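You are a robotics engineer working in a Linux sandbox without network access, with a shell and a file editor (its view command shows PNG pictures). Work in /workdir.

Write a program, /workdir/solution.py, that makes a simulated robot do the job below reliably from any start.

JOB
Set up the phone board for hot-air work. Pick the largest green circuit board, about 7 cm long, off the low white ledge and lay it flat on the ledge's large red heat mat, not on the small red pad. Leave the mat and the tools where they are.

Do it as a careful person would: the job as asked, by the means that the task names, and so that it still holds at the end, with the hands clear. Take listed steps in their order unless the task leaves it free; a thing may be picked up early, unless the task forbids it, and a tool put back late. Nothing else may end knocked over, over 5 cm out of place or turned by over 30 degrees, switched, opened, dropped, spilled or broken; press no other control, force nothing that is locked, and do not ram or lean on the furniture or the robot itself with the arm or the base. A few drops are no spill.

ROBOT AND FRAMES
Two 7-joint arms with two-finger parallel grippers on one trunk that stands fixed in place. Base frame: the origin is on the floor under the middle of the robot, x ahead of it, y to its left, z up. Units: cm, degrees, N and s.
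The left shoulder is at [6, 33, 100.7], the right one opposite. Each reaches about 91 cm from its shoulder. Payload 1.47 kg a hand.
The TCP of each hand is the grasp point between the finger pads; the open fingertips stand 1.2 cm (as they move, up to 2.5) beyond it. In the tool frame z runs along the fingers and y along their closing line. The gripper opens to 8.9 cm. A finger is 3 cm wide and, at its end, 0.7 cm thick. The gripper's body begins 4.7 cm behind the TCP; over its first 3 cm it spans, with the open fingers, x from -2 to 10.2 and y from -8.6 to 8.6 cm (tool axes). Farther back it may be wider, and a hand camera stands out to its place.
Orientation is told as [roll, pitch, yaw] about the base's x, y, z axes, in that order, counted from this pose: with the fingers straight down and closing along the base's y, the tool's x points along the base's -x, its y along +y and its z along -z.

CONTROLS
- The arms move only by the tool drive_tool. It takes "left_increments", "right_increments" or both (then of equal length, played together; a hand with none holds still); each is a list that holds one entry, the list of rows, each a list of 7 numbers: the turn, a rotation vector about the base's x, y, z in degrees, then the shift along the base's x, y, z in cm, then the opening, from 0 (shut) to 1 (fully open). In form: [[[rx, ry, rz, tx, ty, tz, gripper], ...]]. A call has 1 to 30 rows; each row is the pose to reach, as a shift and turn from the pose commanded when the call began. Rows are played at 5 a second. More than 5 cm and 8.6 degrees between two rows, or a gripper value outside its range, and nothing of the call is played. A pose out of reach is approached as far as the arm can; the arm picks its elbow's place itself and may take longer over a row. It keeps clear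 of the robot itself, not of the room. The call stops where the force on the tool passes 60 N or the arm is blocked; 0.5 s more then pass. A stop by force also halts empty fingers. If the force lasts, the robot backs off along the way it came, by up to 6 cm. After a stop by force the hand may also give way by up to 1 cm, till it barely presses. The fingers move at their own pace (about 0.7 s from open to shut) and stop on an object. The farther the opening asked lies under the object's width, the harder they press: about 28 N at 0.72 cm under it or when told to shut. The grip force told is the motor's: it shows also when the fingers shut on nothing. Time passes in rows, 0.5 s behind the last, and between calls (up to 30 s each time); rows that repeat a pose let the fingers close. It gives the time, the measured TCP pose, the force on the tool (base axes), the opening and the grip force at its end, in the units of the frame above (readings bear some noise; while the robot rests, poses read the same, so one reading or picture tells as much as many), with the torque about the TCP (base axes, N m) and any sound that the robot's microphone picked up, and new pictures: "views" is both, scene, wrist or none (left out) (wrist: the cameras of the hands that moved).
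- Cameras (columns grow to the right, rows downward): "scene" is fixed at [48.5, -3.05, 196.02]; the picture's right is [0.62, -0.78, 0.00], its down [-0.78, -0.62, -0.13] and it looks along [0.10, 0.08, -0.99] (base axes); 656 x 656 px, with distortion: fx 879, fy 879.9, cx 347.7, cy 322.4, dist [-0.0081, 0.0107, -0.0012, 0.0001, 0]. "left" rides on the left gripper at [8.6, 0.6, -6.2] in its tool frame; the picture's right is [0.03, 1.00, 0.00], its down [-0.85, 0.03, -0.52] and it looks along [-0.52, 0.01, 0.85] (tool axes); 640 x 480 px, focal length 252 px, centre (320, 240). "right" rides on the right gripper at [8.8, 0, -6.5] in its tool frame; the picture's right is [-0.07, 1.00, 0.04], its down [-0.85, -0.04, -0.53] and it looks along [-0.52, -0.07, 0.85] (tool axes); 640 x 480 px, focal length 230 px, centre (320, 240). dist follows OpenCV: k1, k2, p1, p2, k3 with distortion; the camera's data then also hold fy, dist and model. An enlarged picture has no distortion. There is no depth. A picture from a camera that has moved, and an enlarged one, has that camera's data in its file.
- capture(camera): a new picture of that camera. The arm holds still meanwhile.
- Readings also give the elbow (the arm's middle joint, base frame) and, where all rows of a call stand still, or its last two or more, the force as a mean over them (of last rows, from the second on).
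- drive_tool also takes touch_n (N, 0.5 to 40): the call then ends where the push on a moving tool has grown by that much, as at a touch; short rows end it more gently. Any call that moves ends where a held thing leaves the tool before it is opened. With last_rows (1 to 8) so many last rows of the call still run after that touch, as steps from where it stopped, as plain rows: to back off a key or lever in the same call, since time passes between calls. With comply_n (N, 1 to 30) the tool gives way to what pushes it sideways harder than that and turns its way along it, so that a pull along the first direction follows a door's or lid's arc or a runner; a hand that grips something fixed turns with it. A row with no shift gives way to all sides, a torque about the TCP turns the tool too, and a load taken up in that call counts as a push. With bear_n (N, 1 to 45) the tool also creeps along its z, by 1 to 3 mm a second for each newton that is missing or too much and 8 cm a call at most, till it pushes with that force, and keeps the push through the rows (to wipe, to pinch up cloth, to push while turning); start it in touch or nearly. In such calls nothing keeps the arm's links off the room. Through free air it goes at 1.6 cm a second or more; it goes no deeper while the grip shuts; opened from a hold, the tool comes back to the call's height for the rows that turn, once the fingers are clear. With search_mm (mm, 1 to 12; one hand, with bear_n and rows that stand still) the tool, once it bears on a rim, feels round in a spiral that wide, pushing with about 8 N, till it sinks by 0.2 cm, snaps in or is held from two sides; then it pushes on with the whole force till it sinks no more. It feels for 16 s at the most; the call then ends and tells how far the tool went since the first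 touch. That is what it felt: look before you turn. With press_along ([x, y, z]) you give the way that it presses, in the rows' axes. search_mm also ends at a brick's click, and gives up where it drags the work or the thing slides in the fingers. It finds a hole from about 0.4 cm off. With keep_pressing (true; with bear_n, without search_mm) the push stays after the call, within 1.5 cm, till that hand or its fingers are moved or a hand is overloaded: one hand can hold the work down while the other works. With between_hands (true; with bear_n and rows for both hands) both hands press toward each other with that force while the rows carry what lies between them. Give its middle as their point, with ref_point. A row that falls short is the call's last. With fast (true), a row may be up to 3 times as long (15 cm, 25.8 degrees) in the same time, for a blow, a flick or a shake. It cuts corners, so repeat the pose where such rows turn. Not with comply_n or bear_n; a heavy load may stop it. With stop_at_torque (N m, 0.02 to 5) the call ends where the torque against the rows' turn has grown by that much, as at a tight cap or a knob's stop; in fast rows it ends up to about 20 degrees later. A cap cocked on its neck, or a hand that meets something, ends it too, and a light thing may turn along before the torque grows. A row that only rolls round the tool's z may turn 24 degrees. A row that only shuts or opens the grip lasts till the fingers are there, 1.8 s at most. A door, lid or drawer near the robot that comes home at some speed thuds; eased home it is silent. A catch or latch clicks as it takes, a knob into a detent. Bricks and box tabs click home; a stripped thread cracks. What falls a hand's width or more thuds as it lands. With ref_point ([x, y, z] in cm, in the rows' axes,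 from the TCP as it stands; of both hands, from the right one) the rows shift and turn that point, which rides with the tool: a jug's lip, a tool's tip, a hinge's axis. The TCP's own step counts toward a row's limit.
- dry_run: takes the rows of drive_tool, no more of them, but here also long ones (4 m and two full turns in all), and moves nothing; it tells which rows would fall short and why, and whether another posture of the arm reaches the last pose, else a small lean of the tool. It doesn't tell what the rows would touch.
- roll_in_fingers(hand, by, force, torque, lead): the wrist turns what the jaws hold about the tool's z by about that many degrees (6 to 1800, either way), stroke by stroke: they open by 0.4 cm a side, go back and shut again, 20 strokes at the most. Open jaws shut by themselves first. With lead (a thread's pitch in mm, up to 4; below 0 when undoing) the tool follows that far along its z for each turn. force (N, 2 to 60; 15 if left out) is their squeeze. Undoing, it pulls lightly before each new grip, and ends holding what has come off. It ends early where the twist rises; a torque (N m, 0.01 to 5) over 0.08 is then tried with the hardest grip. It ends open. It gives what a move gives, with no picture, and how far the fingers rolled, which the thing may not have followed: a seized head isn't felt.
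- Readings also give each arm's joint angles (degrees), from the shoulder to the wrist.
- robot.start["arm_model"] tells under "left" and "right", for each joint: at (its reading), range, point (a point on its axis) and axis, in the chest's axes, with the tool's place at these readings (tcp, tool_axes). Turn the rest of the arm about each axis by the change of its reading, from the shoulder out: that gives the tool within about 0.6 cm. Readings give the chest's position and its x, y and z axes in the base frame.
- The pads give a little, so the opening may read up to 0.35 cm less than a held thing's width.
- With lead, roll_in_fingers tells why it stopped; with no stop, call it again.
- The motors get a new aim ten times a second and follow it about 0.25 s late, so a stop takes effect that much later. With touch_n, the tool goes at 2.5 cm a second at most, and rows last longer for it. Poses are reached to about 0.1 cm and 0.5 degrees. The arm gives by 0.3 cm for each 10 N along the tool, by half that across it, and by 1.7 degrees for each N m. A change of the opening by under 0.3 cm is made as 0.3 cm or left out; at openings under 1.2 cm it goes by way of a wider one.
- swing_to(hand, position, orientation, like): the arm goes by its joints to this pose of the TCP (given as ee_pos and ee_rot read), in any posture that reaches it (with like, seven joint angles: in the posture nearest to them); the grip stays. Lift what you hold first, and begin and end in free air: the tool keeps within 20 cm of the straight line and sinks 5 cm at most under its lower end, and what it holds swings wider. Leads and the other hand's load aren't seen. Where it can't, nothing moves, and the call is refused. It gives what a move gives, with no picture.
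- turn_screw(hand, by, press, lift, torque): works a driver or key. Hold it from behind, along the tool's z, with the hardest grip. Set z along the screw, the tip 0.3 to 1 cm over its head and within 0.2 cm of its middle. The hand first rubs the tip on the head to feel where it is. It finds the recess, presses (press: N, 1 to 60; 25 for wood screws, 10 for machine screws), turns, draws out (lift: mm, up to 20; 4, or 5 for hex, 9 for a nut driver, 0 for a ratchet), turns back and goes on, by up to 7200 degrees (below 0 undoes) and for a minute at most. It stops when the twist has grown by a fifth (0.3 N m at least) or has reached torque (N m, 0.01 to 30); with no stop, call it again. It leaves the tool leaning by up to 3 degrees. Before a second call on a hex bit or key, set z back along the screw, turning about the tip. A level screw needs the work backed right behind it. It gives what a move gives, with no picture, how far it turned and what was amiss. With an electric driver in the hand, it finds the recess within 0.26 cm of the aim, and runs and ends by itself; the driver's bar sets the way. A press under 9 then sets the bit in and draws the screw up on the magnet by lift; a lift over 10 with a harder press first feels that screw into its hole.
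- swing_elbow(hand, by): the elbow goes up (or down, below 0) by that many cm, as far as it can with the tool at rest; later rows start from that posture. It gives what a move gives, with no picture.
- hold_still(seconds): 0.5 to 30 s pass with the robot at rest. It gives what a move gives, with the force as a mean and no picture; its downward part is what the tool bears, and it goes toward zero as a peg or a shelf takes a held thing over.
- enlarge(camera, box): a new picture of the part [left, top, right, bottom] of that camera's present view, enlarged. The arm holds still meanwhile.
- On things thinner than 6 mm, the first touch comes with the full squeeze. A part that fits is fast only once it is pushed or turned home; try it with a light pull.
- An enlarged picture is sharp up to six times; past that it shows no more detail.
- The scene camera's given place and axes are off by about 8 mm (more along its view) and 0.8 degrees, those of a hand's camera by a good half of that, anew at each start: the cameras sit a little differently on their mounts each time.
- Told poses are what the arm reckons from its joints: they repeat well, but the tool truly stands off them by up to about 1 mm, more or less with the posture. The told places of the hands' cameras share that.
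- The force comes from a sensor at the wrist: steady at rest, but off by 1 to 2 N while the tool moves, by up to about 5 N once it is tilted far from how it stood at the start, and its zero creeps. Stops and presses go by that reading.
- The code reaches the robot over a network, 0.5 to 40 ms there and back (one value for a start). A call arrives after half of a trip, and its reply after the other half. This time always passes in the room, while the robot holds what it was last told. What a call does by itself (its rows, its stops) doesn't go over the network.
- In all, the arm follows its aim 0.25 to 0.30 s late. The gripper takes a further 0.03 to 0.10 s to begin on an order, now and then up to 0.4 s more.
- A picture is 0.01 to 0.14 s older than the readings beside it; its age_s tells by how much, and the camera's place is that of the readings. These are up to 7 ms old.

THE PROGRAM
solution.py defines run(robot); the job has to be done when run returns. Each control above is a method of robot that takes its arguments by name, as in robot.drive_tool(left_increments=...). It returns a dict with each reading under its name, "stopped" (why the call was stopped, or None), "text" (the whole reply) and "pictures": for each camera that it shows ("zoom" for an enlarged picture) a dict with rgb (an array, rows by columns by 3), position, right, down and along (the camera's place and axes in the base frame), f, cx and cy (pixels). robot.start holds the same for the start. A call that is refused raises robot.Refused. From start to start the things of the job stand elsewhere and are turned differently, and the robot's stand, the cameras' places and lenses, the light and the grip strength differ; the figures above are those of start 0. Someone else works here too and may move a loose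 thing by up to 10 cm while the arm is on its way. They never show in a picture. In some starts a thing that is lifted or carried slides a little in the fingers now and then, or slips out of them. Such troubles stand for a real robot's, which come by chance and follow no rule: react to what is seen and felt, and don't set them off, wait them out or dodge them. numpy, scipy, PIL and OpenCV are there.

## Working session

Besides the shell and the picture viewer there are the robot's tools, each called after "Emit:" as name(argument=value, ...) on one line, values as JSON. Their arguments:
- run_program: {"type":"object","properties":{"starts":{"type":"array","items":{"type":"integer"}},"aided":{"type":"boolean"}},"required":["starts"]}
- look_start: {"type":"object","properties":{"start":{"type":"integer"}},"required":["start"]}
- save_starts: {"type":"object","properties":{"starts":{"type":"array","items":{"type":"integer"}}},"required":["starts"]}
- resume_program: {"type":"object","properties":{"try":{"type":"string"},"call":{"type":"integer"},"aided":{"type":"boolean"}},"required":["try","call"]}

Start 0 reads:
time: 0.0
left_ee_pos: [47.69, 24.06, 99.72]
left_ee_rot: [0.0, 0.0, -0.1]
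left_force: [0.0, 0.0, 0.0]
left_moment: [0.0, 0.0, 0.0]
left_gripper_width: 8.89
left_grasp_force: 0.0
left_joint angles: [45.8, -11.0, -31.4, 121.9, -6.2, 67.7, -162.9]
left_elbow: [7.1, 35.81, 130.28]
right_ee_pos: [57.96, -13.87, 92.94]
right_ee_rot: [0.0, 0.0, 0.0]
right_force: [0.0, 0.0, 0.0]
right_moment: [0.0, 0.0, 0.0]
right_gripper_width: 8.89
right_grasp_force: 0.0
right_joint angles: [-29.2, 30.6, 60.3, 99.2, -28.7, 67.3, -140.8]
right_elbow: [23.21, -37.42, 124.58]
chest position: [-0.01, 0.01, 100.7]
chest axes: [[1.0, -0.0003, 0.0], [0.0003, 1.0, 0.0], [0.0, 0.0, 1.0]]
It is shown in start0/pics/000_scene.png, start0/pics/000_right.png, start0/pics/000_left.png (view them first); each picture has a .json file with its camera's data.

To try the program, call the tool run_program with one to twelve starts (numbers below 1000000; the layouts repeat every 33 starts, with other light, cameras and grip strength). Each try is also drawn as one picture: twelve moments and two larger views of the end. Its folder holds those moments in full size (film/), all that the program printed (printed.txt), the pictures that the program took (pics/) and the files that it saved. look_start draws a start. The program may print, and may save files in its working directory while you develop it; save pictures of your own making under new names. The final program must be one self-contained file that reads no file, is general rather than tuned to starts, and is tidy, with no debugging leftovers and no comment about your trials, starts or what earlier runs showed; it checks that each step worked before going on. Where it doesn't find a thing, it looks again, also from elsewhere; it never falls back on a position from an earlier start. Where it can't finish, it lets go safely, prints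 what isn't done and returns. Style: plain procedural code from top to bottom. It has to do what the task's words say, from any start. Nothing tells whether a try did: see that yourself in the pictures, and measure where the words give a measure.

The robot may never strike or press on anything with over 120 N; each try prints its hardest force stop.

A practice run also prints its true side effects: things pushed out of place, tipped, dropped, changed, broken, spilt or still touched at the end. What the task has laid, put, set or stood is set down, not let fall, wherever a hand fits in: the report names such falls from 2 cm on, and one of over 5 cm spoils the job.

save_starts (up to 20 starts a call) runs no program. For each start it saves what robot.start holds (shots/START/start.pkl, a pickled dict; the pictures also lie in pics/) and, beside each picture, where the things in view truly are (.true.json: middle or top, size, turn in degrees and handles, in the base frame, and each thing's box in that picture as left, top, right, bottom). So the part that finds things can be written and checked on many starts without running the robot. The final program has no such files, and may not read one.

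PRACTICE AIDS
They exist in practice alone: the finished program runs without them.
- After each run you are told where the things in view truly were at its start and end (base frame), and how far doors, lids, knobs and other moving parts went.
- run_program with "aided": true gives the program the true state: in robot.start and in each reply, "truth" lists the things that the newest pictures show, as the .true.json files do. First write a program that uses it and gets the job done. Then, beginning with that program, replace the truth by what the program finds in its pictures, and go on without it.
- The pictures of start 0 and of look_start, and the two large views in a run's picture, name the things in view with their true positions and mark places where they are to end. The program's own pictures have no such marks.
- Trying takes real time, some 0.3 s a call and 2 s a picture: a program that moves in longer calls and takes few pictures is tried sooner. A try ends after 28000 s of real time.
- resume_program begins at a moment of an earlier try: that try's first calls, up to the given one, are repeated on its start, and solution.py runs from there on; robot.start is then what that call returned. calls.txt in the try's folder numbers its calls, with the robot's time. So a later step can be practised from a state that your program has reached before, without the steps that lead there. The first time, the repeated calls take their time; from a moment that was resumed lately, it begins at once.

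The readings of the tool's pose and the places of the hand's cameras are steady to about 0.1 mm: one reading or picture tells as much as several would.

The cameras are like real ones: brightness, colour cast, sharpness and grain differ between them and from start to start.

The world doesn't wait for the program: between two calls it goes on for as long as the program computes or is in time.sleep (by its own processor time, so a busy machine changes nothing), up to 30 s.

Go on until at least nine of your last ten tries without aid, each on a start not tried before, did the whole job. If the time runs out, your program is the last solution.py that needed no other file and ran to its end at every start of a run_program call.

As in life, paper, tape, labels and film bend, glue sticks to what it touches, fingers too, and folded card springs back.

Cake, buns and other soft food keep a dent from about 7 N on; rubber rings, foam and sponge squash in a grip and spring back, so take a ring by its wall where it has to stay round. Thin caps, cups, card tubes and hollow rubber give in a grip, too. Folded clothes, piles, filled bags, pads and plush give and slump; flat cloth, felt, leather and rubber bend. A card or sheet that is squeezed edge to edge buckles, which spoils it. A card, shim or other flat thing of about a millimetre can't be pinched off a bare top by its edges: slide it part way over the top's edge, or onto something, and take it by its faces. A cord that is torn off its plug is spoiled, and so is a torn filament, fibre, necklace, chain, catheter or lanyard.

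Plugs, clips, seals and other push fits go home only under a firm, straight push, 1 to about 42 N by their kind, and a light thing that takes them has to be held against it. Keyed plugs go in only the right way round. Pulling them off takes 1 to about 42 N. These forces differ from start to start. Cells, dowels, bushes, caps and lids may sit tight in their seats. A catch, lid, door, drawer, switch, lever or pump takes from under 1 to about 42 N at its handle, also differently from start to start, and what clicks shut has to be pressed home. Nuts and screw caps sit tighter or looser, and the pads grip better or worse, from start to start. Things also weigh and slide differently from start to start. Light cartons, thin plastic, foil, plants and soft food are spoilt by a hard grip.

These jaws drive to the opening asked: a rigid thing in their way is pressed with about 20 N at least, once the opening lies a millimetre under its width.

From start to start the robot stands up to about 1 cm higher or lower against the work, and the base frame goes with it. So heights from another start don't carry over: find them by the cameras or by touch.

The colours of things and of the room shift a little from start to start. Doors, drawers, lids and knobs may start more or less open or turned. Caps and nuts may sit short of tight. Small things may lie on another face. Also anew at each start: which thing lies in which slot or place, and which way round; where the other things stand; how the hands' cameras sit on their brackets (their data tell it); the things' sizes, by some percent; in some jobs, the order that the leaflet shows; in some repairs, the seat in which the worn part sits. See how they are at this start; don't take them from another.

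```bash
cd /workdir; ls -laR . | head -50; cat start0/pics/*.json
```

```text
.:
total 16
drwxr-xr-x  4 agent agent 4096 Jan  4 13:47 .
drwxr-xr-x 22 root  root  4096 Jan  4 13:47 ..
drwxr-xr-x  2 agent agent 4096 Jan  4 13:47 pics
drwxr-xr-x  3 agent agent 4096 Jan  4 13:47 start0

./pics:
total 8
drwxr-xr-x 2 agent agent 4096 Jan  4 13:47 .
drwxr-xr-x 4 agent agent 4096 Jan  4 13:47 ..

./start0:
total 12
drwxr-xr-x 3 agent agent 4096 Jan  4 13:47 .
drwxr-xr-x 4 agent agent 4096 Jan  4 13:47 ..
drwxr-xr-x 2 agent agent 4096 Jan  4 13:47 pics

./start0/pics:
total 1504
drwxr-xr-x 2 agent agent   4096 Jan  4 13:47 .
drwxr-xr-x 3 agent agent   4096 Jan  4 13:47 ..
-rw-r--r-- 1 agent agent    196 Jan  1  1970 000_left.json
-rw-r--r-- 1 agent agent 452272 Jan  1  1970 000_left.png
-rw-r--r-- 1 agent agent    195 Jan  1  1970 000_right.json
-rw-r--r-- 1 agent agent 459625 Jan  1  1970 000_right.png
-rw-r--r-- 1 agent agent    274 Jan  1  1970 000_scene.json
-rw-r--r-- 1 agent agent 598220 Jan  1  1970 000_scene.png
{"position": [39.08, 24.61, 105.8], "right": [-0.0259, 0.9996, -0.0028], "down": [0.8515, 0.0236, 0.5239], "along": [0.5238, 0.0112, -0.8518], "f": 251.5, "cx": 320.0, "cy": 240.0, "age_s": 0.122}{"position": [49.1, -13.72, 99.35], "right": [0.0748, 0.9966, -0.0346], "down": [0.848, -0.0452, 0.528], "along": [0.5247, -0.0688, -0.8485], "f": 230.2, "cx": 320.0, "cy": 240.0, "age_s": 0.121}{"position": [48.5, -3.05, 196.02], "right": [0.6203, -0.7843, 0.0], "down": [-0.7781, -0.6154, -0.1258], "along": [0.0987, 0.0781, -0.9921], "f": 879.0, "cx": 347.7, "cy": 322.4, "fy": 879.9, "dist": [-0.0081, 0.0107, -0.0012, 0.0001, 0], "model": "radial", "age_s": 0.141}
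```

View /workdir/start0/pics/000_scene.png

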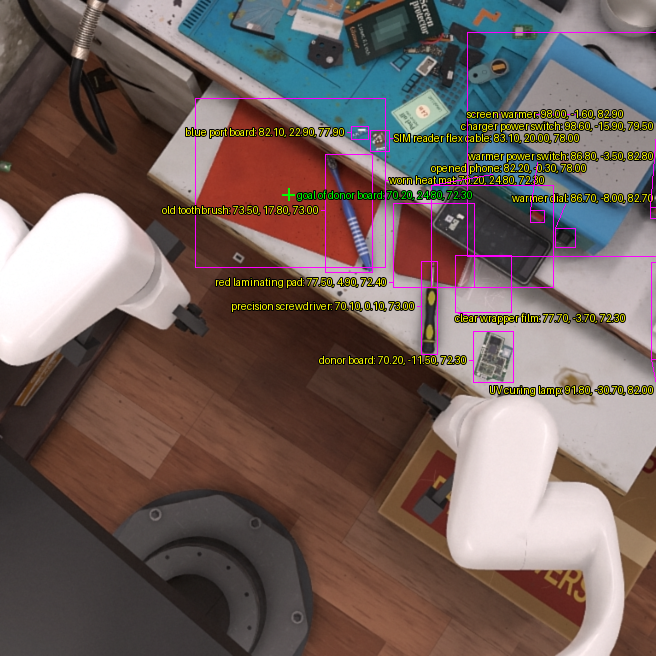

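View /workdir/start0/pics/000_right.png

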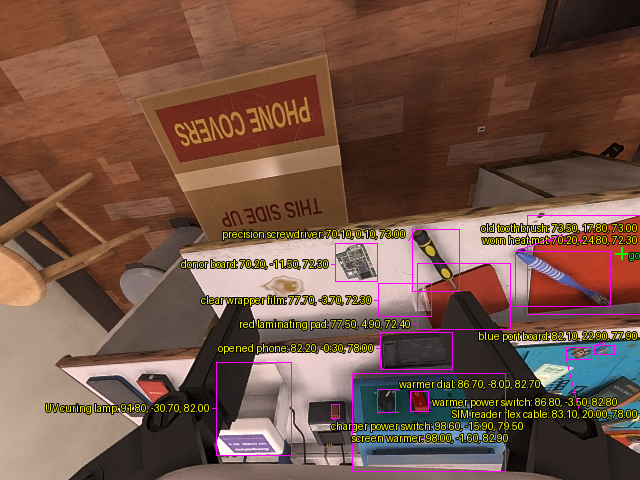

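View /workdir/start0/pics/000_left.png

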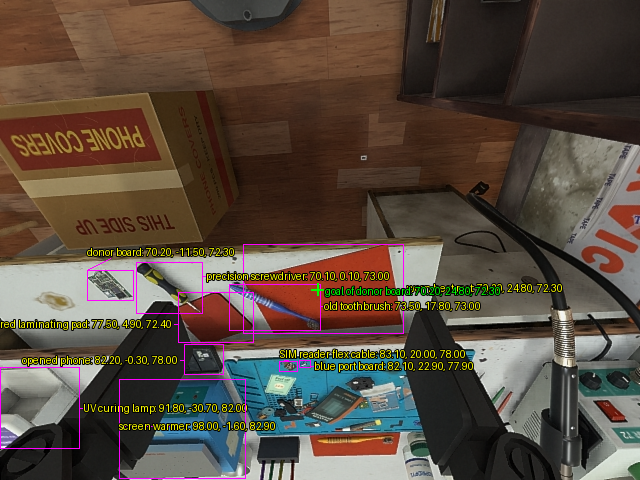

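Emit:
save_starts(starts=[0,1,2,3,4,5,6,7,8,9,10,11,12,13,14,15,16,17,18,19])

```text
shots/0: start.pkl, pics/000_scene.true.json, pics/000_right.true.json, pics/000_left.true.json
shots/1: start.pkl, pics/000_scene.true.json, pics/000_right.true.json, pics/000_left.true.json
shots/2: start.pkl, pics/000_scene.true.json, pics/000_right.true.json, pics/000_left.true.json
shots/3: start.pkl, pics/000_scene.true.json, pics/000_right.true.json, pics/000_left.true.json
shots/4: start.pkl, pics/000_scene.true.json, pics/000_right.true.json, pics/000_left.true.json
shots/5: start.pkl, pics/000_scene.true.json, pics/000_right.true.json, pics/000_left.true.json
shots/6: start.pkl, pics/000_scene.true.json, pics/000_right.true.json, pics/000_left.true.json
shots/7: start.pkl, pics/000_scene.true.json, pics/000_right.true.json, pics/000_left.true.json
shots/8: start.pkl, pics/000_scene.true.json, pics/000_right.true.json, pics/000_left.true.json
shots/9: start.pkl, pics/000_scene.true.json, pics/000_right.true.json, pics/000_left.true.json
shots/10: start.pkl, pics/000_scene.true.json, pics/000_right.true.json, pics/000_left.true.json
shots/11: start.pkl, pics/000_scene.true.json, pics/000_right.true.json, pics/000_left.true.json
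shots/12: start.pkl, pics/000_scene.true.json, pics/000_right.true.json, pics/000_left.true.json
shots/13: start.pkl, pics/000_scene.true.json, pics/000_right.true.json, pics/000_left.true.json
shots/14: start.pkl, pics/000_scene.true.json, pics/000_right.true.json, pics/000_left.true.json
shots/15: start.pkl, pics/000_scene.true.json, pics/000_right.true.json, pics/000_left.true.json
shots/16: start.pkl, pics/000_scene.true.json, pics/000_right.true.json, pics/000_left.true.json
shots/17: start.pkl, pics/000_scene.true.json, pics/000_right.true.json, pics/000_left.true.json
shots/18: start.pkl, pics/000_scene.true.json, pics/000_right.true.json, pics/000_left.true.json
shots/19: start.pkl, pics/000_scene.true.json, pics/000_right.true.json, pics/000_left.true.json
```

```bash
cd /workdir; ls -R shots | head -40; cat shots/0/pics/*scene*.true.json; nproc; free -g; python3 -c "import cv2, scipy, numpy; print(cv2.__version__, scipy.__version__, numpy.__version__)"; pip list 2>/dev/null
```

```text
shots:
0
1
10
11
12
13
14
15
16
17
18
19
2
3
4
5
6
7
8
9

shots/0:
pics
start.pkl

shots/0/pics:
000_left.json
000_left.png
000_left.true.json
000_right.json
000_right.png
000_right.true.json
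000_scene.json
000_scene.png
000_scene.true.json

shots/1:
pics
start.pkl
{"time_s": 0.0, "things": [{"name": "donor board", "centre": [70.2, -11.5, 72.3], "size": [6.8, 4.3, 0.4], "yaw": 21.0, "tilt": 0, "foot_top_z": [72.1, 72.4], "box": [473, 331, 513, 382]}, {"name": "worn heat mat", "top": [70.2, 24.8, 72.3], "size": [17.0, 12.0], "yaw": -84.0, "box": [195, 98, 385, 267]}, {"name": "precision screwdriver", "centre": [70.1, 0.1, 73.0], "size": [13.3, 1.9, 1.9], "yaw": -145.0, "tilt": 1, "foot_top_z": [72.0, 74.0], "box": [421, 261, 437, 354]}, {"name": "clear wrapper film", "centre": [77.7, -3.7, 72.3], "corners": [[81.7, -6.0, 72.1], [79.6, 0.5, 72.9], [73.7, -1.3, 72.8], [75.8, -7.9, 72.1]], "top_z": 73.0, "own_corners": [[73.7, -1.3, 72.8], [75.8, -7.9, 72.1], [81.7, -6.0, 72.1], [79.6, 0.5, 72.9]], "lies_open": 1.0, "box": [455, 255, 511, 312]}, {"name": "warmer dial", "centre": [86.7, -8.0, 82.7], "handles": [[86.4, -8.1, 82.7]], "moves": "turns", "axis": [0.99, 0.1, 0.0], "pivot": [87.5, -7.9, 82.7], "now": 0.0, "shut_open": [0.0, 270.0], "box": [555, 228, 575, 247]}, {"name": "opened phone", "centre": [82.2, -0.3, 78.0], "size": [15.8, 7.4, 0.9], "yaw": -84.0, "tilt": 0, "foot_top_z": [77.6, 78.4], "box": [431, 185, 553, 287]}, {"name": "warmer power switch", "centre": [86.8, -3.5, 82.8], "handles": [[86.2, -3.5, 83.5]], "moves": "turns", "axis": [-0.1, 0.99, 0.0], "pivot": [87.0, -3.5, 82.8], "now": -0.0, "shut_open": [0.0, 24.0], "box": [530, 210, 544, 222]}, {"name": "red laminating pad", "centre": [77.5, 4.9, 72.4], "size": [12.1, 10.7, 0.6], "yaw": -63.0, "tilt": 0, "foot_top_z": [72.1, 72.7], "box": [393, 203, 474, 287]}, {"name": "old toothbrush", "centre": [73.5, 17.8, 73.0], "size": [18.4, 1.6, 1.4], "yaw": -121.0, "tilt": 0, "foot_top_z": [72.3, 73.7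], "box": [325, 154, 372, 272]}, {"name": "blue port board", "centre": [82.1, 22.9, 77.9], "size": [2.9, 1.6, 0.1], "yaw": -28.0, "tilt": 2, "foot_top_z": [77.8, 78.0], "box": [351, 126, 368, 139]}, {"name": "UV curing lamp", "centre": [91.8, -30.7, 82.0], "size": [12.4, 11.0, 8.8], "yaw": -84.0, "tilt": 0, "foot_top_z": [77.6, 86.4], "box": [651, 262, 696, 359]}, {"name": "SIM reader flex cable", "centre": [83.1, 20.0, 78.0], "size": [2.9, 2.3, 0.1], "yaw": 49.0, "tilt": 3, "foot_top_z": [77.8, 78.1], "box": [370, 130, 389, 151]}, {"name": "charger power switch", "centre": [98.6, -15.9, 79.5], "handles": [[98.0, -15.9, 80.1]], "moves": "turns", "axis": [-0.1, 0.99, 0.0], "pivot": [98.8, -15.8, 79.5], "now": -0.0, "shut_open": [0.0, 24.0], "box": [650, 207, 665, 218]}, {"name": "screen warmer", "centre": [98.0, -1.6, 82.9], "size": [20.0, 22.2, 10.6], "yaw": -84.0, "tilt": 0, "foot_top_z": [77.6, 88.2], "box": [467, 32, 690, 256]}]}2
               total        used        free      shared  buff/cache   available
Mem:               3           0           3           0           0           3
Swap:              0           0           0
4.12.0 1.16.1 2.3.5
```

```bash
cd /workdir; cat > tab.py <<'E'
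import json,pickle,sys,glob,numpy as np
for s in sorted(int(p.split('/')[1]) for p in glob.glob('shots/*')):
    th={}
    for c in ('scene','left','right'):
        for t in json.load(open(f'shots/{s}/pics/000_{c}.true.json'))['things']: th[t['name']]=t
    st=pickle.load(open(f'shots/{s}/start.pkl','rb'))
    print(s,'L',st['left_ee_pos'],st['left_ee_rot'],'R',st['right_ee_pos'],st['right_ee_rot'],'cam',st['pictures']['scene']['position'],st['pictures']['scene']['along'])
    for n in ('donor board','worn heat mat','old toothbrush','precision screwdriver','red laminating pad','clear wrapper film'):
        t=th.get(n)
        if t: print('    ',n,t.get('centre',t.get('top')),t.get('size'),t.get('yaw'),t.get('tilt'),t.get('foot_top_z'))
        else: print('    ',n,None)
E
python3 tab.py; python3 -c "
import pickle
st=pickle.load(open('shots/0/start.pkl','rb'))
for k,v in st.items():
    if k!='pictures': print(k,v)
print({k:{a:b for a,b in v.items() if a!='rgb'} for k,v in st['pictures'].items()})
"
cat > mont.py <<'E'
import sys,cv2,numpy as np
def mont(ims,n,out,sz=None):
    if sz: ims=[cv2.resize(i,sz,interpolation=cv2.INTER_AREA) for i in ims]
    while len(ims)%n: ims.append(np.zeros_like(ims[0]))
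    cv2.imwrite(out,np.vstack([np.hstack(ims[i:i+n]) for i in range(0,len(ims),n)]))
if __name__=='__main__':
    mont([cv2.imread(p) for p in sys.argv[3:]],int(sys.argv[2]),sys.argv[1])
E
python3 mont.py m1.png 3 shots/{0,1,2,3,4,5}/pics/000_scene.png; python3 mont.py m2.png 3 shots/{6,7,8,9,10,11}/pics/000_scene.png
```

```text
0 L [47.69, 24.06, 99.72] [0.0, 0.0, -0.1] R [57.96, -13.87, 92.94] [0.0, 0.0, 0.0] cam [ 48.5   -3.05 196.02] [ 0.0987  0.0781 -0.9921]
     donor board [70.2, -11.5, 72.3] [6.8, 4.3, 0.4] 21.0 0 [72.1, 72.4]
     worn heat mat [70.2, 24.8, 72.3] [17.0, 12.0] -84.0 None None
     old toothbrush [73.5, 17.8, 73.0] [18.4, 1.6, 1.4] -121.0 0 [72.3, 73.7]
     precision screwdriver [70.1, 0.1, 73.0] [13.3, 1.9, 1.9] -145.0 1 [72.0, 74.0]
     red laminating pad [77.5, 4.9, 72.4] [12.1, 10.7, 0.6] -63.0 0 [72.1, 72.7]
     clear wrapper film [77.7, -3.7, 72.3] None None None None
1 L [54.02, 38.83, 97.33] [0.0, 0.0, -0.1] R [64.2, -12.08, 94.68] [0.0, -0.1, 0.0] cam [ 78.83  11.14 159.19] [-0.3894  0.0403 -0.9202]
     donor board [57.5, -5.2, 73.1] [6.8, 4.3, 0.4] -1.0 0 [72.9, 73.2]
     worn heat mat [59.3, 35.5, 73.1] [17.0, 12.0] -90.0 None None
     old toothbrush [61.9, 28.2, 73.8] [18.4, 1.6, 1.4] -127.0 0 [73.1, 74.5]
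     precision screwdriver [59.2, 8.7, 73.8] [13.1, 1.9, 1.9] -146.0 1 [72.8, 74.8]
     red laminating pad None
     clear wrapper film [66.7, 4.8, 73.1] None None None None
2 L [43.39, 29.98, 102.99] [0.0, 0.0, 0.0] R [55.22, -15.2, 94.14] [0.0, 0.0, -0.1] cam [ 44.34   6.18 162.02] [ 0.1083  0.0235 -0.9938]
     donor board [60.9, -9.4, 73.0] [6.8, 4.3, 0.4] 1.0 0 [72.8, 73.1]
     worn heat mat [65.7, 27.1, 73.0] [17.0, 12.0] -89.0 None None
     old toothbrush [68.4, 19.8, 73.7] [18.4, 1.6, 1.4] -127.0 0 [73.0, 74.5]
     precision screwdriver [63.4, 2.5, 73.7] [13.3, 1.9, 1.9] -150.0 1 [72.7, 74.7]
     red laminating pad [71.1, 6.6, 73.1] [12.1, 10.9, 0.6] -68.0 0 [72.8, 73.4]
     clear wrapper film [70.6, -1.9, 73.1] None None None None
3 L [46.16, 3.62, 101.51] [0.0, 0.0, 0.0] R [43.52, -30.93, 102.06] [0.0, 0.0, 0.0] cam [ 62.43   2.79 164.67] [-0.2516 -0.2147 -0.9437]
     donor board [48.9, -36.3, 73.3] [6.8, 4.3, 0.4] -129.0 0 [73.1, 73.4]
     worn heat mat [50.4, 10.3, 73.3] [17.0, 12.0] -110.0 None None
     old toothbrush [50.2, 2.6, 74.0] [18.4, 1.6, 1.4] -148.0 0 [73.3, 74.7]
     precision screwdriver [43.0, -16.2, 74.0] [12.8, 1.8, 1.8] -156.0 1 [73.0, 75.0]
     red laminating pad [51.1, -12.8, 73.4] [11.5, 10.4, 0.6] -74.0 0 [73.1, 73.7]
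     clear wrapper film [49.7, -21.3, 73.3] None None None None
4 L [41.06, 21.38, 102.44] [0.0, 0.0, 0.0] R [51.6, -10.01, 94.99] [0.0, 0.0, 0.0] cam [ 57.09  17.43 161.95] [-0.2033 -0.1877 -0.961 ]
     donor board [52.5, -11.8, 72.7] [6.8, 4.3, 0.4] -12.0 0 [72.5, 72.9]
     worn heat mat [53.4, 26.1, 72.8] [17.0, 12.0] -94.0 None None
     old toothbrush [55.5, 18.7, 73.5] [18.4, 1.6, 1.4] -131.0 0 [72.7, 74.2]
     precision screwdriver [53.8, 1.8, 73.5] [13.6, 1.9, 1.9] -147.0 1 [72.4, 74.5]
     red laminating pad [61.4, 6.5, 72.8] [11.5, 10.9, 0.6] -65.0 0 [72.5, 73.1]
     clear wrapper film [61.2, -2.3, 72.8] None None None None
5 L [34.45, 18.77, 94.49] [0.0, -0.1, -0.1] R [51.59, -13.74, 92.6] [-0.1, -0.1, -0.2] cam [ 60.16  -6.38 159.81] [-0.1632  0.1253 -0.9786]
     donor board [57.4, -14.3, 71.9] [6.8, 4.3, 0.4] 10.0 0 [71.7, 72.1]
     worn heat mat [63.0, 21.1, 71.9] [17.0, 12.0] -92.0 None None
     old toothbrush [65.3, 13.7, 72.6] [18.4, 1.6, 1.4] -129.0 0 [71.9, 73.4]
     precision screwdriver [59.5, -3.4, 72.6] [13.5, 1.9, 1.9] -153.0 1 [71.6, 73.7]
     red laminating pad [67.4, 0.4, 72.0] [12.0, 10.8, 0.6] -71.0 0 [71.7, 72.3]
     clear wrapper film [66.4, -8.2, 72.0] None None None None
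6 L [52.71, 18.24, 96.06] [0.0, -0.1, 0.0] R [57.14, -23.41, 95.71] [0.0, 0.0, 0.0] cam [ 43.98  -4.08 160.64] [ 0.2209  0.076  -0.9723]
     donor board [67.1, -14.7, 72.4] [6.8, 4.3, 0.4] -9.0 0 [72.2, 72.6]
     worn heat mat [74.6, 19.4, 72.5] [17.0, 12.0] -96.0 None None
     old toothbrush [76.4, 11.9, 73.2] [18.4, 1.6, 1.4] -133.0 0 [72.5, 73.9]
     precision screwdriver [69.5, -4.7, 73.2] [13.6, 1.9, 1.9] -157.0 1 [72.1, 74.2]
     red laminating pad [77.7, -1.5, 72.5] [12.0, 11.0, 0.6] -75.0 0 [72.2, 72.8]
     clear wrapper film [76.1, -10.0, 72.5] None None None None
7 L [43.18, 47.33, 103.71] [0.0, 0.0, -0.1] R [46.32, 1.09, 98.36] [0.0, 0.0, -0.1] cam [ 55.25  60.59 171.68] [-0.1966 -0.3241 -0.9254]
     donor board [66.7, 16.7, 73.7] [6.8, 4.3, 0.4] -125.0 0 [73.5, 73.8]
     worn heat mat [23.3, 65.1, 73.7] [17.0, 12.0] -33.0 None None
     old toothbrush None
     precision screwdriver [40.8, 36.6, 74.4] [12.9, 1.9, 1.9] -110.0 1 [73.4, 75.4]
     red laminating pad [43.9, 44.9, 73.8] [11.8, 11.0, 0.6] -28.0 0 [73.5, 74.1]
     clear wrapper film [49.1, 37.9, 73.7] None None None None
8 L [53.68, 23.65, 90.2] [0.0, 0.0, 0.0] R [56.48, -23.48, 95.1] [0.0, 0.0, 0.1] cam [ 68.79   1.54 167.73] [-0.2486 -0.055  -0.967 ]
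     donor board [63.5, -26.8, 72.4] [6.8, 4.3, 0.4] -103.0 0 [72.2, 72.5]
     worn heat mat [58.6, 24.6, 72.4] [17.0, 12.0] -153.0 None None
     old toothbrush [53.3, 19.0, 73.1] [18.4, 1.6, 1.4] 170.0 0 [72.4, 73.9]
     precision screwdriver [56.5, -5.4, 73.1] [13.1, 1.9, 1.9] -150.0 1 [72.1, 74.1]
     red laminating pad None
     clear wrapper film [63.7, -9.8, 72.4] None None None None
9 L [43.34, 31.57, 102.8] [0.1, 0.0, -0.1] R [45.47, -8.88, 101.17] [-0.1, 0.0, -0.2] cam [ 69.48  11.89 161.72] [-0.2043 -0.0242 -0.9786]
     donor board [64.8, -5.6, 72.8] [6.8, 4.3, 0.4] -5.0 0 [72.6, 73.0]
     worn heat mat [65.8, 28.7, 72.8] [17.0, 12.0] -99.0 None None
     old toothbrush [67.2, 21.1, 73.5] [18.4, 1.6, 1.4] -137.0 0 [72.8, 74.3]
     precision screwdriver [65.8, 4.3, 73.6] [13.5, 1.9, 1.9] -147.0 1 [72.5, 74.6]
     red laminating pad [73.3, 8.9, 72.9] [11.4, 10.6, 0.6] -65.0 0 [72.6, 73.2]
     clear wrapper film [73.2, 0.2, 72.9] None None None None
10 L [50.05, 31.64, 91.8] [0.0, 0.0, 0.0] R [46.58, -64.92, 100.01] [0.0, -0.1, 0.0] cam [ 98.59  -3.24 177.59] [-0.397  -0.0962 -0.9128]
     donor board [70.6, -13.0, 72.0] [6.8, 4.3, 0.4] 10.0 0 [71.8, 72.2]
     worn heat mat [70.7, 26.4, 72.1] [17.0, 12.0] -91.0 None None
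     old toothbrush [73.1, 19.0, 72.8] [18.4, 1.6, 1.4] -129.0 0 [72.0, 73.5]
     precision screwdriver [71.4, 0.6, 72.8] [13.7, 2.0, 2.0] -147.0 1 [71.7, 73.8]
     red laminating pad [79.0, 5.4, 72.1] [11.3, 10.8, 0.6] -65.0 0 [71.8, 72.4]
     clear wrapper film None
11 L [46.31, 26.59, 99.45] [-0.2, -0.2, 0.0] R [45.41, -9.01, 100.59] [0.0, 0.0, 0.0] cam [ 88.15   4.97 156.27] [-0.3914  0.0668 -0.9178]
     donor board [69.2, -7.3, 72.3] [6.8, 4.3, 0.4] -4.0 0 [72.2, 72.5]
     worn heat mat [69.3, 29.3, 72.4] [17.0, 12.0] -89.0 None None
     old toothbrush [72.0, 22.0, 73.1] [18.4, 1.6, 1.4] -127.0 0 [72.4, 73.8]
     precision screwdriver [70.0, 4.1, 73.1] [13.4, 1.9, 1.9] -146.0 1 [72.0, 74.1]
     red laminating pad None
     clear wrapper film [77.5, 0.2, 72.4] None None None None
12 L [50.88, 8.41, 101.86] [0.1, -0.1, 0.0] R [46.23, -30.83, 99.65] [-0.1, 0.0, -0.1] cam [ 76.1  -13.21 155.99] [-0.3922  0.0351 -0.9192]
     donor board [52.4, -29.4, 72.2] [6.8, 4.3, 0.4] -10.0 0 [72.0, 72.3]
     worn heat mat [60.5, 7.5, 72.2] [17.0, 12.0] -94.0 None None
     old toothbrush [62.4, 0.0, 72.9] [18.4, 1.6, 1.4] -132.0 0 [72.2, 73.7]
     precision screwdriver [55.9, -16.8, 72.9] [12.7, 1.8, 1.8] -155.0 1 [71.9, 73.8]
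     red laminating pad [64.0, -13.4, 72.3] [12.2, 10.8, 0.6] -73.0 0 [72.0, 72.6]
     clear wrapper film [62.7, -21.9, 72.3] None None None None
13 L [43.98, 14.36, 99.13] [0.0, 0.0, 0.0] R [58.52, -20.87, 93.63] [0.0, 0.0, 0.0] cam [ 91.05  10.36 166.46] [-0.3076 -0.1393 -0.9413]
     donor board [72.5, -31.3, 72.4] [6.8, 4.3, 0.4] -174.0 0 [72.2, 72.5]
     worn heat mat [71.4, 28.5, 72.4] [17.0, 12.0] 73.0 None None
     old toothbrush None
     precision screwdriver [66.2, -2.2, 73.1] [12.9, 1.8, 1.8] -147.0 1 [72.1, 74.1]
     red laminating pad [73.7, 2.3, 72.5] [11.9, 10.7, 0.6] -66.0 0 [72.2, 72.8]
     clear wrapper film [73.5, -6.3, 72.4] None None None None
14 L [41.51, 20.47, 102.12] [0.0, 0.0, 0.0] R [54.59, -15.35, 91.94] [0.0, -0.1, 0.1] cam [ 70.56   5.61 163.17] [-0.2385  0.0347 -0.9705]
     donor board [62.1, -11.2, 72.1] [6.8, 4.3, 0.4] 11.0 0 [72.0, 72.3]
     worn heat mat [68.2, 28.3, 72.2] [17.0, 12.0] -85.0 None None
     old toothbrush [71.4, 21.2, 72.9] [18.4, 1.6, 1.4] -122.0 0 [72.2, 73.6]
     precision screwdriver [64.1, 2.7, 72.9] [13.4, 1.9, 1.9] -152.0 1 [71.9, 73.9]
     red laminating pad [71.9, 6.5, 72.3] [11.8, 10.6, 0.6] -71.0 0 [72.0, 72.6]
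     clear wrapper film [71.0, -2.1, 72.2] None None None None
15 L [44.19, 13.8, 103.03] [0.0, 0.0, -0.1] R [47.38, -20.5, 96.52] [0.1, 0.1, -0.1] cam [ 53.57  -9.57 163.26] [-0.138   0.1062 -0.9847]
     donor board [52.6, -21.0, 73.7] [6.8, 4.3, 0.4] 17.0 0 [73.5, 73.8]
     worn heat mat [57.1, 17.1, 73.7] [17.0, 12.0] -83.0 None None
     old toothbrush [60.5, 10.1, 74.4] [18.4, 1.6, 1.4] -120.0 0 [73.7, 75.1]
     precision screwdriver [53.9, -7.9, 74.4] [12.8, 1.8, 1.8] -151.0 1 [73.4, 75.4]
     red laminating pad [61.7, -3.8, 73.8] [11.7, 10.7, 0.6] -69.0 0 [73.5, 74.1]
     clear wrapper film [61.0, -12.5, 73.7] None None None None
16 L [46.37, 28.37, 97.19] [0.0, 0.0, 0.0] R [51.09, -8.49, 92.87] [-0.1, 0.0, 0.1] cam [ 37.29   8.75 159.54] [ 0.3023  0.0295 -0.9527]
     donor board [66.5, -6.6, 72.9] [6.8, 4.3, 0.4] 11.0 0 [72.7, 73.1]
     worn heat mat [66.6, 29.0, 73.0] [17.0, 12.0] -86.0 None None
     old toothbrush [69.7, 21.9, 73.7] [18.4, 1.6, 1.4] -123.0 0 [72.9, 74.4]
     precision screwdriver [66.5, 3.8, 73.6] [13.1, 1.9, 1.9] -145.0 1 [72.6, 74.6]
     red laminating pad [73.8, 9.2, 73.0] [11.4, 11.1, 0.6] -63.0 0 [72.7, 73.3]
     clear wrapper film [74.1, 0.0, 73.0] None None None None
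17 L [47.05, 25.27, 102.28] [0.0, 0.0, 0.0] R [54.35, -11.56, 92.94] [0.0, 0.0, 0.1] cam [ 80.77  16.15 159.43] [-0.2376 -0.098  -0.9664]
     donor board [67.0, -9.5, 72.3] [6.8, 4.3, 0.4] 8.0 0 [72.1, 72.5]
     worn heat mat [70.0, 27.7, 72.4] [17.0, 12.0] -88.0 None None
     old toothbrush [72.7, 20.5, 73.1] [18.4, 1.6, 1.4] -126.0 0 [72.3, 73.8]
     precision screwdriver [68.0, 3.1, 73.0] [13.2, 1.9, 1.9] -149.0 1 [72.0, 74.1]
     red laminating pad [75.7, 7.4, 72.4] [12.1, 10.5, 0.6] -67.0 0 [72.1, 72.7]
     clear wrapper film [75.3, -1.2, 72.4] None None None None
18 L [49.45, 25.18, 101.13] [0.0, 0.0, 0.1] R [34.87, -60.77, 100.83] [0.0, 0.0, 0.0] cam [ 28.99  -9.33 185.03] [ 0.2577  0.0902 -0.962 ]
     donor board [67.5, -31.9, 73.5] [6.8, 4.3, 0.4] 154.0 0 [73.3, 73.7]
     worn heat mat [61.3, 30.1, 73.6] [17.0, 12.0] -51.0 None None
     old toothbrush [67.8, 26.0, 74.3] [18.4, 1.6, 1.4] -89.0 0 [73.5, 75.0]
     precision screwdriver [57.5, -1.7, 74.2] [13.0, 1.9, 1.9] -144.0 1 [73.2, 75.2]
     red laminating pad [64.8, 3.2, 73.6] [11.4, 10.6, 0.6] -63.0 0 [73.3, 73.9]
     clear wrapper film None
19 L [52.45, 21.64, 98.66] [0.0, -0.1, 0.0] R [44.52, -27.33, 99.35] [0.0, 0.0, -0.1] cam [ 77.57 -17.6  161.03] [-0.3225  0.2138 -0.9221]
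     donor board [57.5, -27.9, 72.5] [6.8, 4.3, 0.4] -172.0 0 [72.4, 72.7]
     worn heat mat [62.9, 21.2, 72.6] [17.0, 12.0] -154.0 None None
     old toothbrush [57.4, 15.7, 73.3] [18.4, 1.6, 1.4] 169.0 0 [72.6, 74.1]
     precision screwdriver [59.5, -7.9, 73.3] [13.2, 1.9, 1.9] -155.0 1 [72.3, 74.3]
     red laminating pad None
     clear wrapper film [66.3, -12.9, 72.6] None None None None
stopped None
text time: 0.0
left_ee_pos: [47.69, 24.06, 99.72]
left_ee_rot: [0.0, 0.0, -0.1]
left_force: [0.0, 0.0, 0.0]
left_moment: [0.0, 0.0, 0.0]
left_gripper_width: 8.89
left_grasp_force: 0.0
left_joint angles: [45.8, -11.0, -31.4, 121.9, -6.2, 67.7, -162.9]
left_elbow: [7.1, 35.81, 130.28]
right_ee_pos: [57.96, -13.87, 92.94]
right_ee_rot: [0.0, 0.0, 0.0]
right_force: [0.0, 0.0, 0.0]
right_moment: [0.0, 0.0, 0.0]
right_gripper_width: 8.89
right_grasp_force: 0.0
right_joint angles: [-29.2, 30.6, 60.3, 99.2, -28.7, 67.3, -140.8]
right_elbow: [23.21, -37.42, 124.58]
chest position: [-0.01, 0.01, 100.7]
chest axes: [[1.0, -0.0003, 0.0], [0.0003, 1.0, 0.0], [0.0, 0.0, 1.0]]
time 0.0
left_ee_pos [47.69, 24.06, 99.72]
left_ee_rot [0.0, 0.0, -0.1]
left_force [0.0, 0.0, 0.0]
left_moment [0.0, 0.0, 0.0]
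left_gripper_width 8.89
left_grasp_force 0.0
left_joint angles [45.8, -11.0, -31.4, 121.9, -6.2, 67.7, -162.9]
left_elbow [7.1, 35.81, 130.28]
right_ee_pos [57.96, -13.87, 92.94]
right_ee_rot [0.0, 0.0, 0.0]
right_force [0.0, 0.0, 0.0]
right_moment [0.0, 0.0, 0.0]
right_gripper_width 8.89
right_grasp_force 0.0
right_joint angles [-29.2, 30.6, 60.3, 99.2, -28.7, 67.3, -140.8]
right_elbow [23.21, -37.42, 124.58]
chest position [-0.01, 0.01, 100.7]
chest axes [[1.0, -0.0003, 0.0], [0.0003, 1.0, 0.0], [0.0, 0.0, 1.0]]
arm_model {'left': {'at': [45.77, -10.98, -31.41, 121.89, -6.17, 67.67, -162.89], 'range': [[-175.0, 175.0], [-116.0, 118.0], [-175.0, 175.0], [-3.0, 181.0], [-175.0, 175.0], [-95.0, 178.0], [-175.0, 175.0]], 'point': [[6.0, 33.0, 0.0], [6.0, 33.0, 0.0], [2.11, 37.0, 28.76], [7.13, 35.76, 29.62], [40.44, 26.33, 23.71], [40.44, 26.33, 23.71], [47.7, 24.09, 14.0]], 'axis': [[0.0, 0.0, -1.0], [0.7165, 0.6976, 0.0], [0.1329, -0.1365, -0.9817], [0.2547, 0.9619, -0.0993], [-0.8835, 0.2732, 0.3806], [0.2954, 0.9554, 0.0001], [0.0006, -0.0003, 1.0]], 'slides': [False, False, False, False, False, False, False], 'tcp': [47.69, 24.09, -0.98], 'tool_axes': [[-1.0, 0.0012, 0.0006], [0.0012, 1.0, 0.0003], [-0.0006, 0.0003, -1.0]]}, 'right': {'at': [-29.19, 30.62, 60.3, 99.18, -28.67, 67.26, -140.77], 'range': [[-175.0, 175.0], [-116.0, 118.0], [-175.0, 175.0], [-3.0, 181.0], [-175.0, 175.0], [-95.0, 178.0], [-175.0, 175.0]], 'point': [[6.0, -33.0, 0.0], [6.0, -33.0, 0.0], [19.03, -40.28, 25.21], [23.21, -37.39, 23.89], [52.07, -18.64, 16.92], [52.07, -18.64, 16.92], [57.96, -13.84, 7.23]], 'axis': [[0.0, 0.0, 1.0], [0.4878, 0.873, 0.0], [0.4447, -0.2484, 0.8606], [-0.4109, 0.7971, 0.4424], [0.7147, 0.5829, -0.3865], [-0.6321, 0.7749, 0.0], [0.0001, 0.0001, -1.0]], 'slides':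 [False, False, False, False, False, False, False], 'tcp': [57.96, -13.84, -7.75], 'tool_axes': [[-1.0, 0.0005, -0.0001], [0.0005, 1.0, 0.0001], [0.0001, 0.0001, -1.0]]}}
{'scene': {'position': array([ 48.5 ,  -3.05, 196.02]), 'right': array([ 0.6203, -0.7843,  0.    ]), 'down': array([-0.7781, -0.6154, -0.1258]), 'along': array([ 0.0987,  0.0781, -0.9921]), 'f': 879.0, 'cx': 347.7, 'cy': 322.4, 'fy': 879.9, 'dist': array([-0.0081,  0.0107, -0.0012,  0.0001,  0.    ]), 'model': 'radial', 'age_s': 0.141}, 'right': {'position': array([ 49.1 , -13.72,  99.35]), 'right': array([ 0.0748,  0.9966, -0.0346]), 'down': array([ 0.848 , -0.0452,  0.528 ]), 'along': array([ 0.5247, -0.0688, -0.8485]), 'f': 230.2, 'cx': 320.0, 'cy': 240.0, 'age_s': 0.121}, 'left': {'position': array([ 39.08,  24.61, 105.8 ]), 'right': array([-0.0259,  0.9996, -0.0028]), 'down': array([0.8515, 0.0236, 0.5239]), 'along': array([ 0.5238,  0.0112, -0.8518]), 'f': 251.5, 'cx': 320.0, 'cy': 240.0, 'age_s': 0.122}}
```

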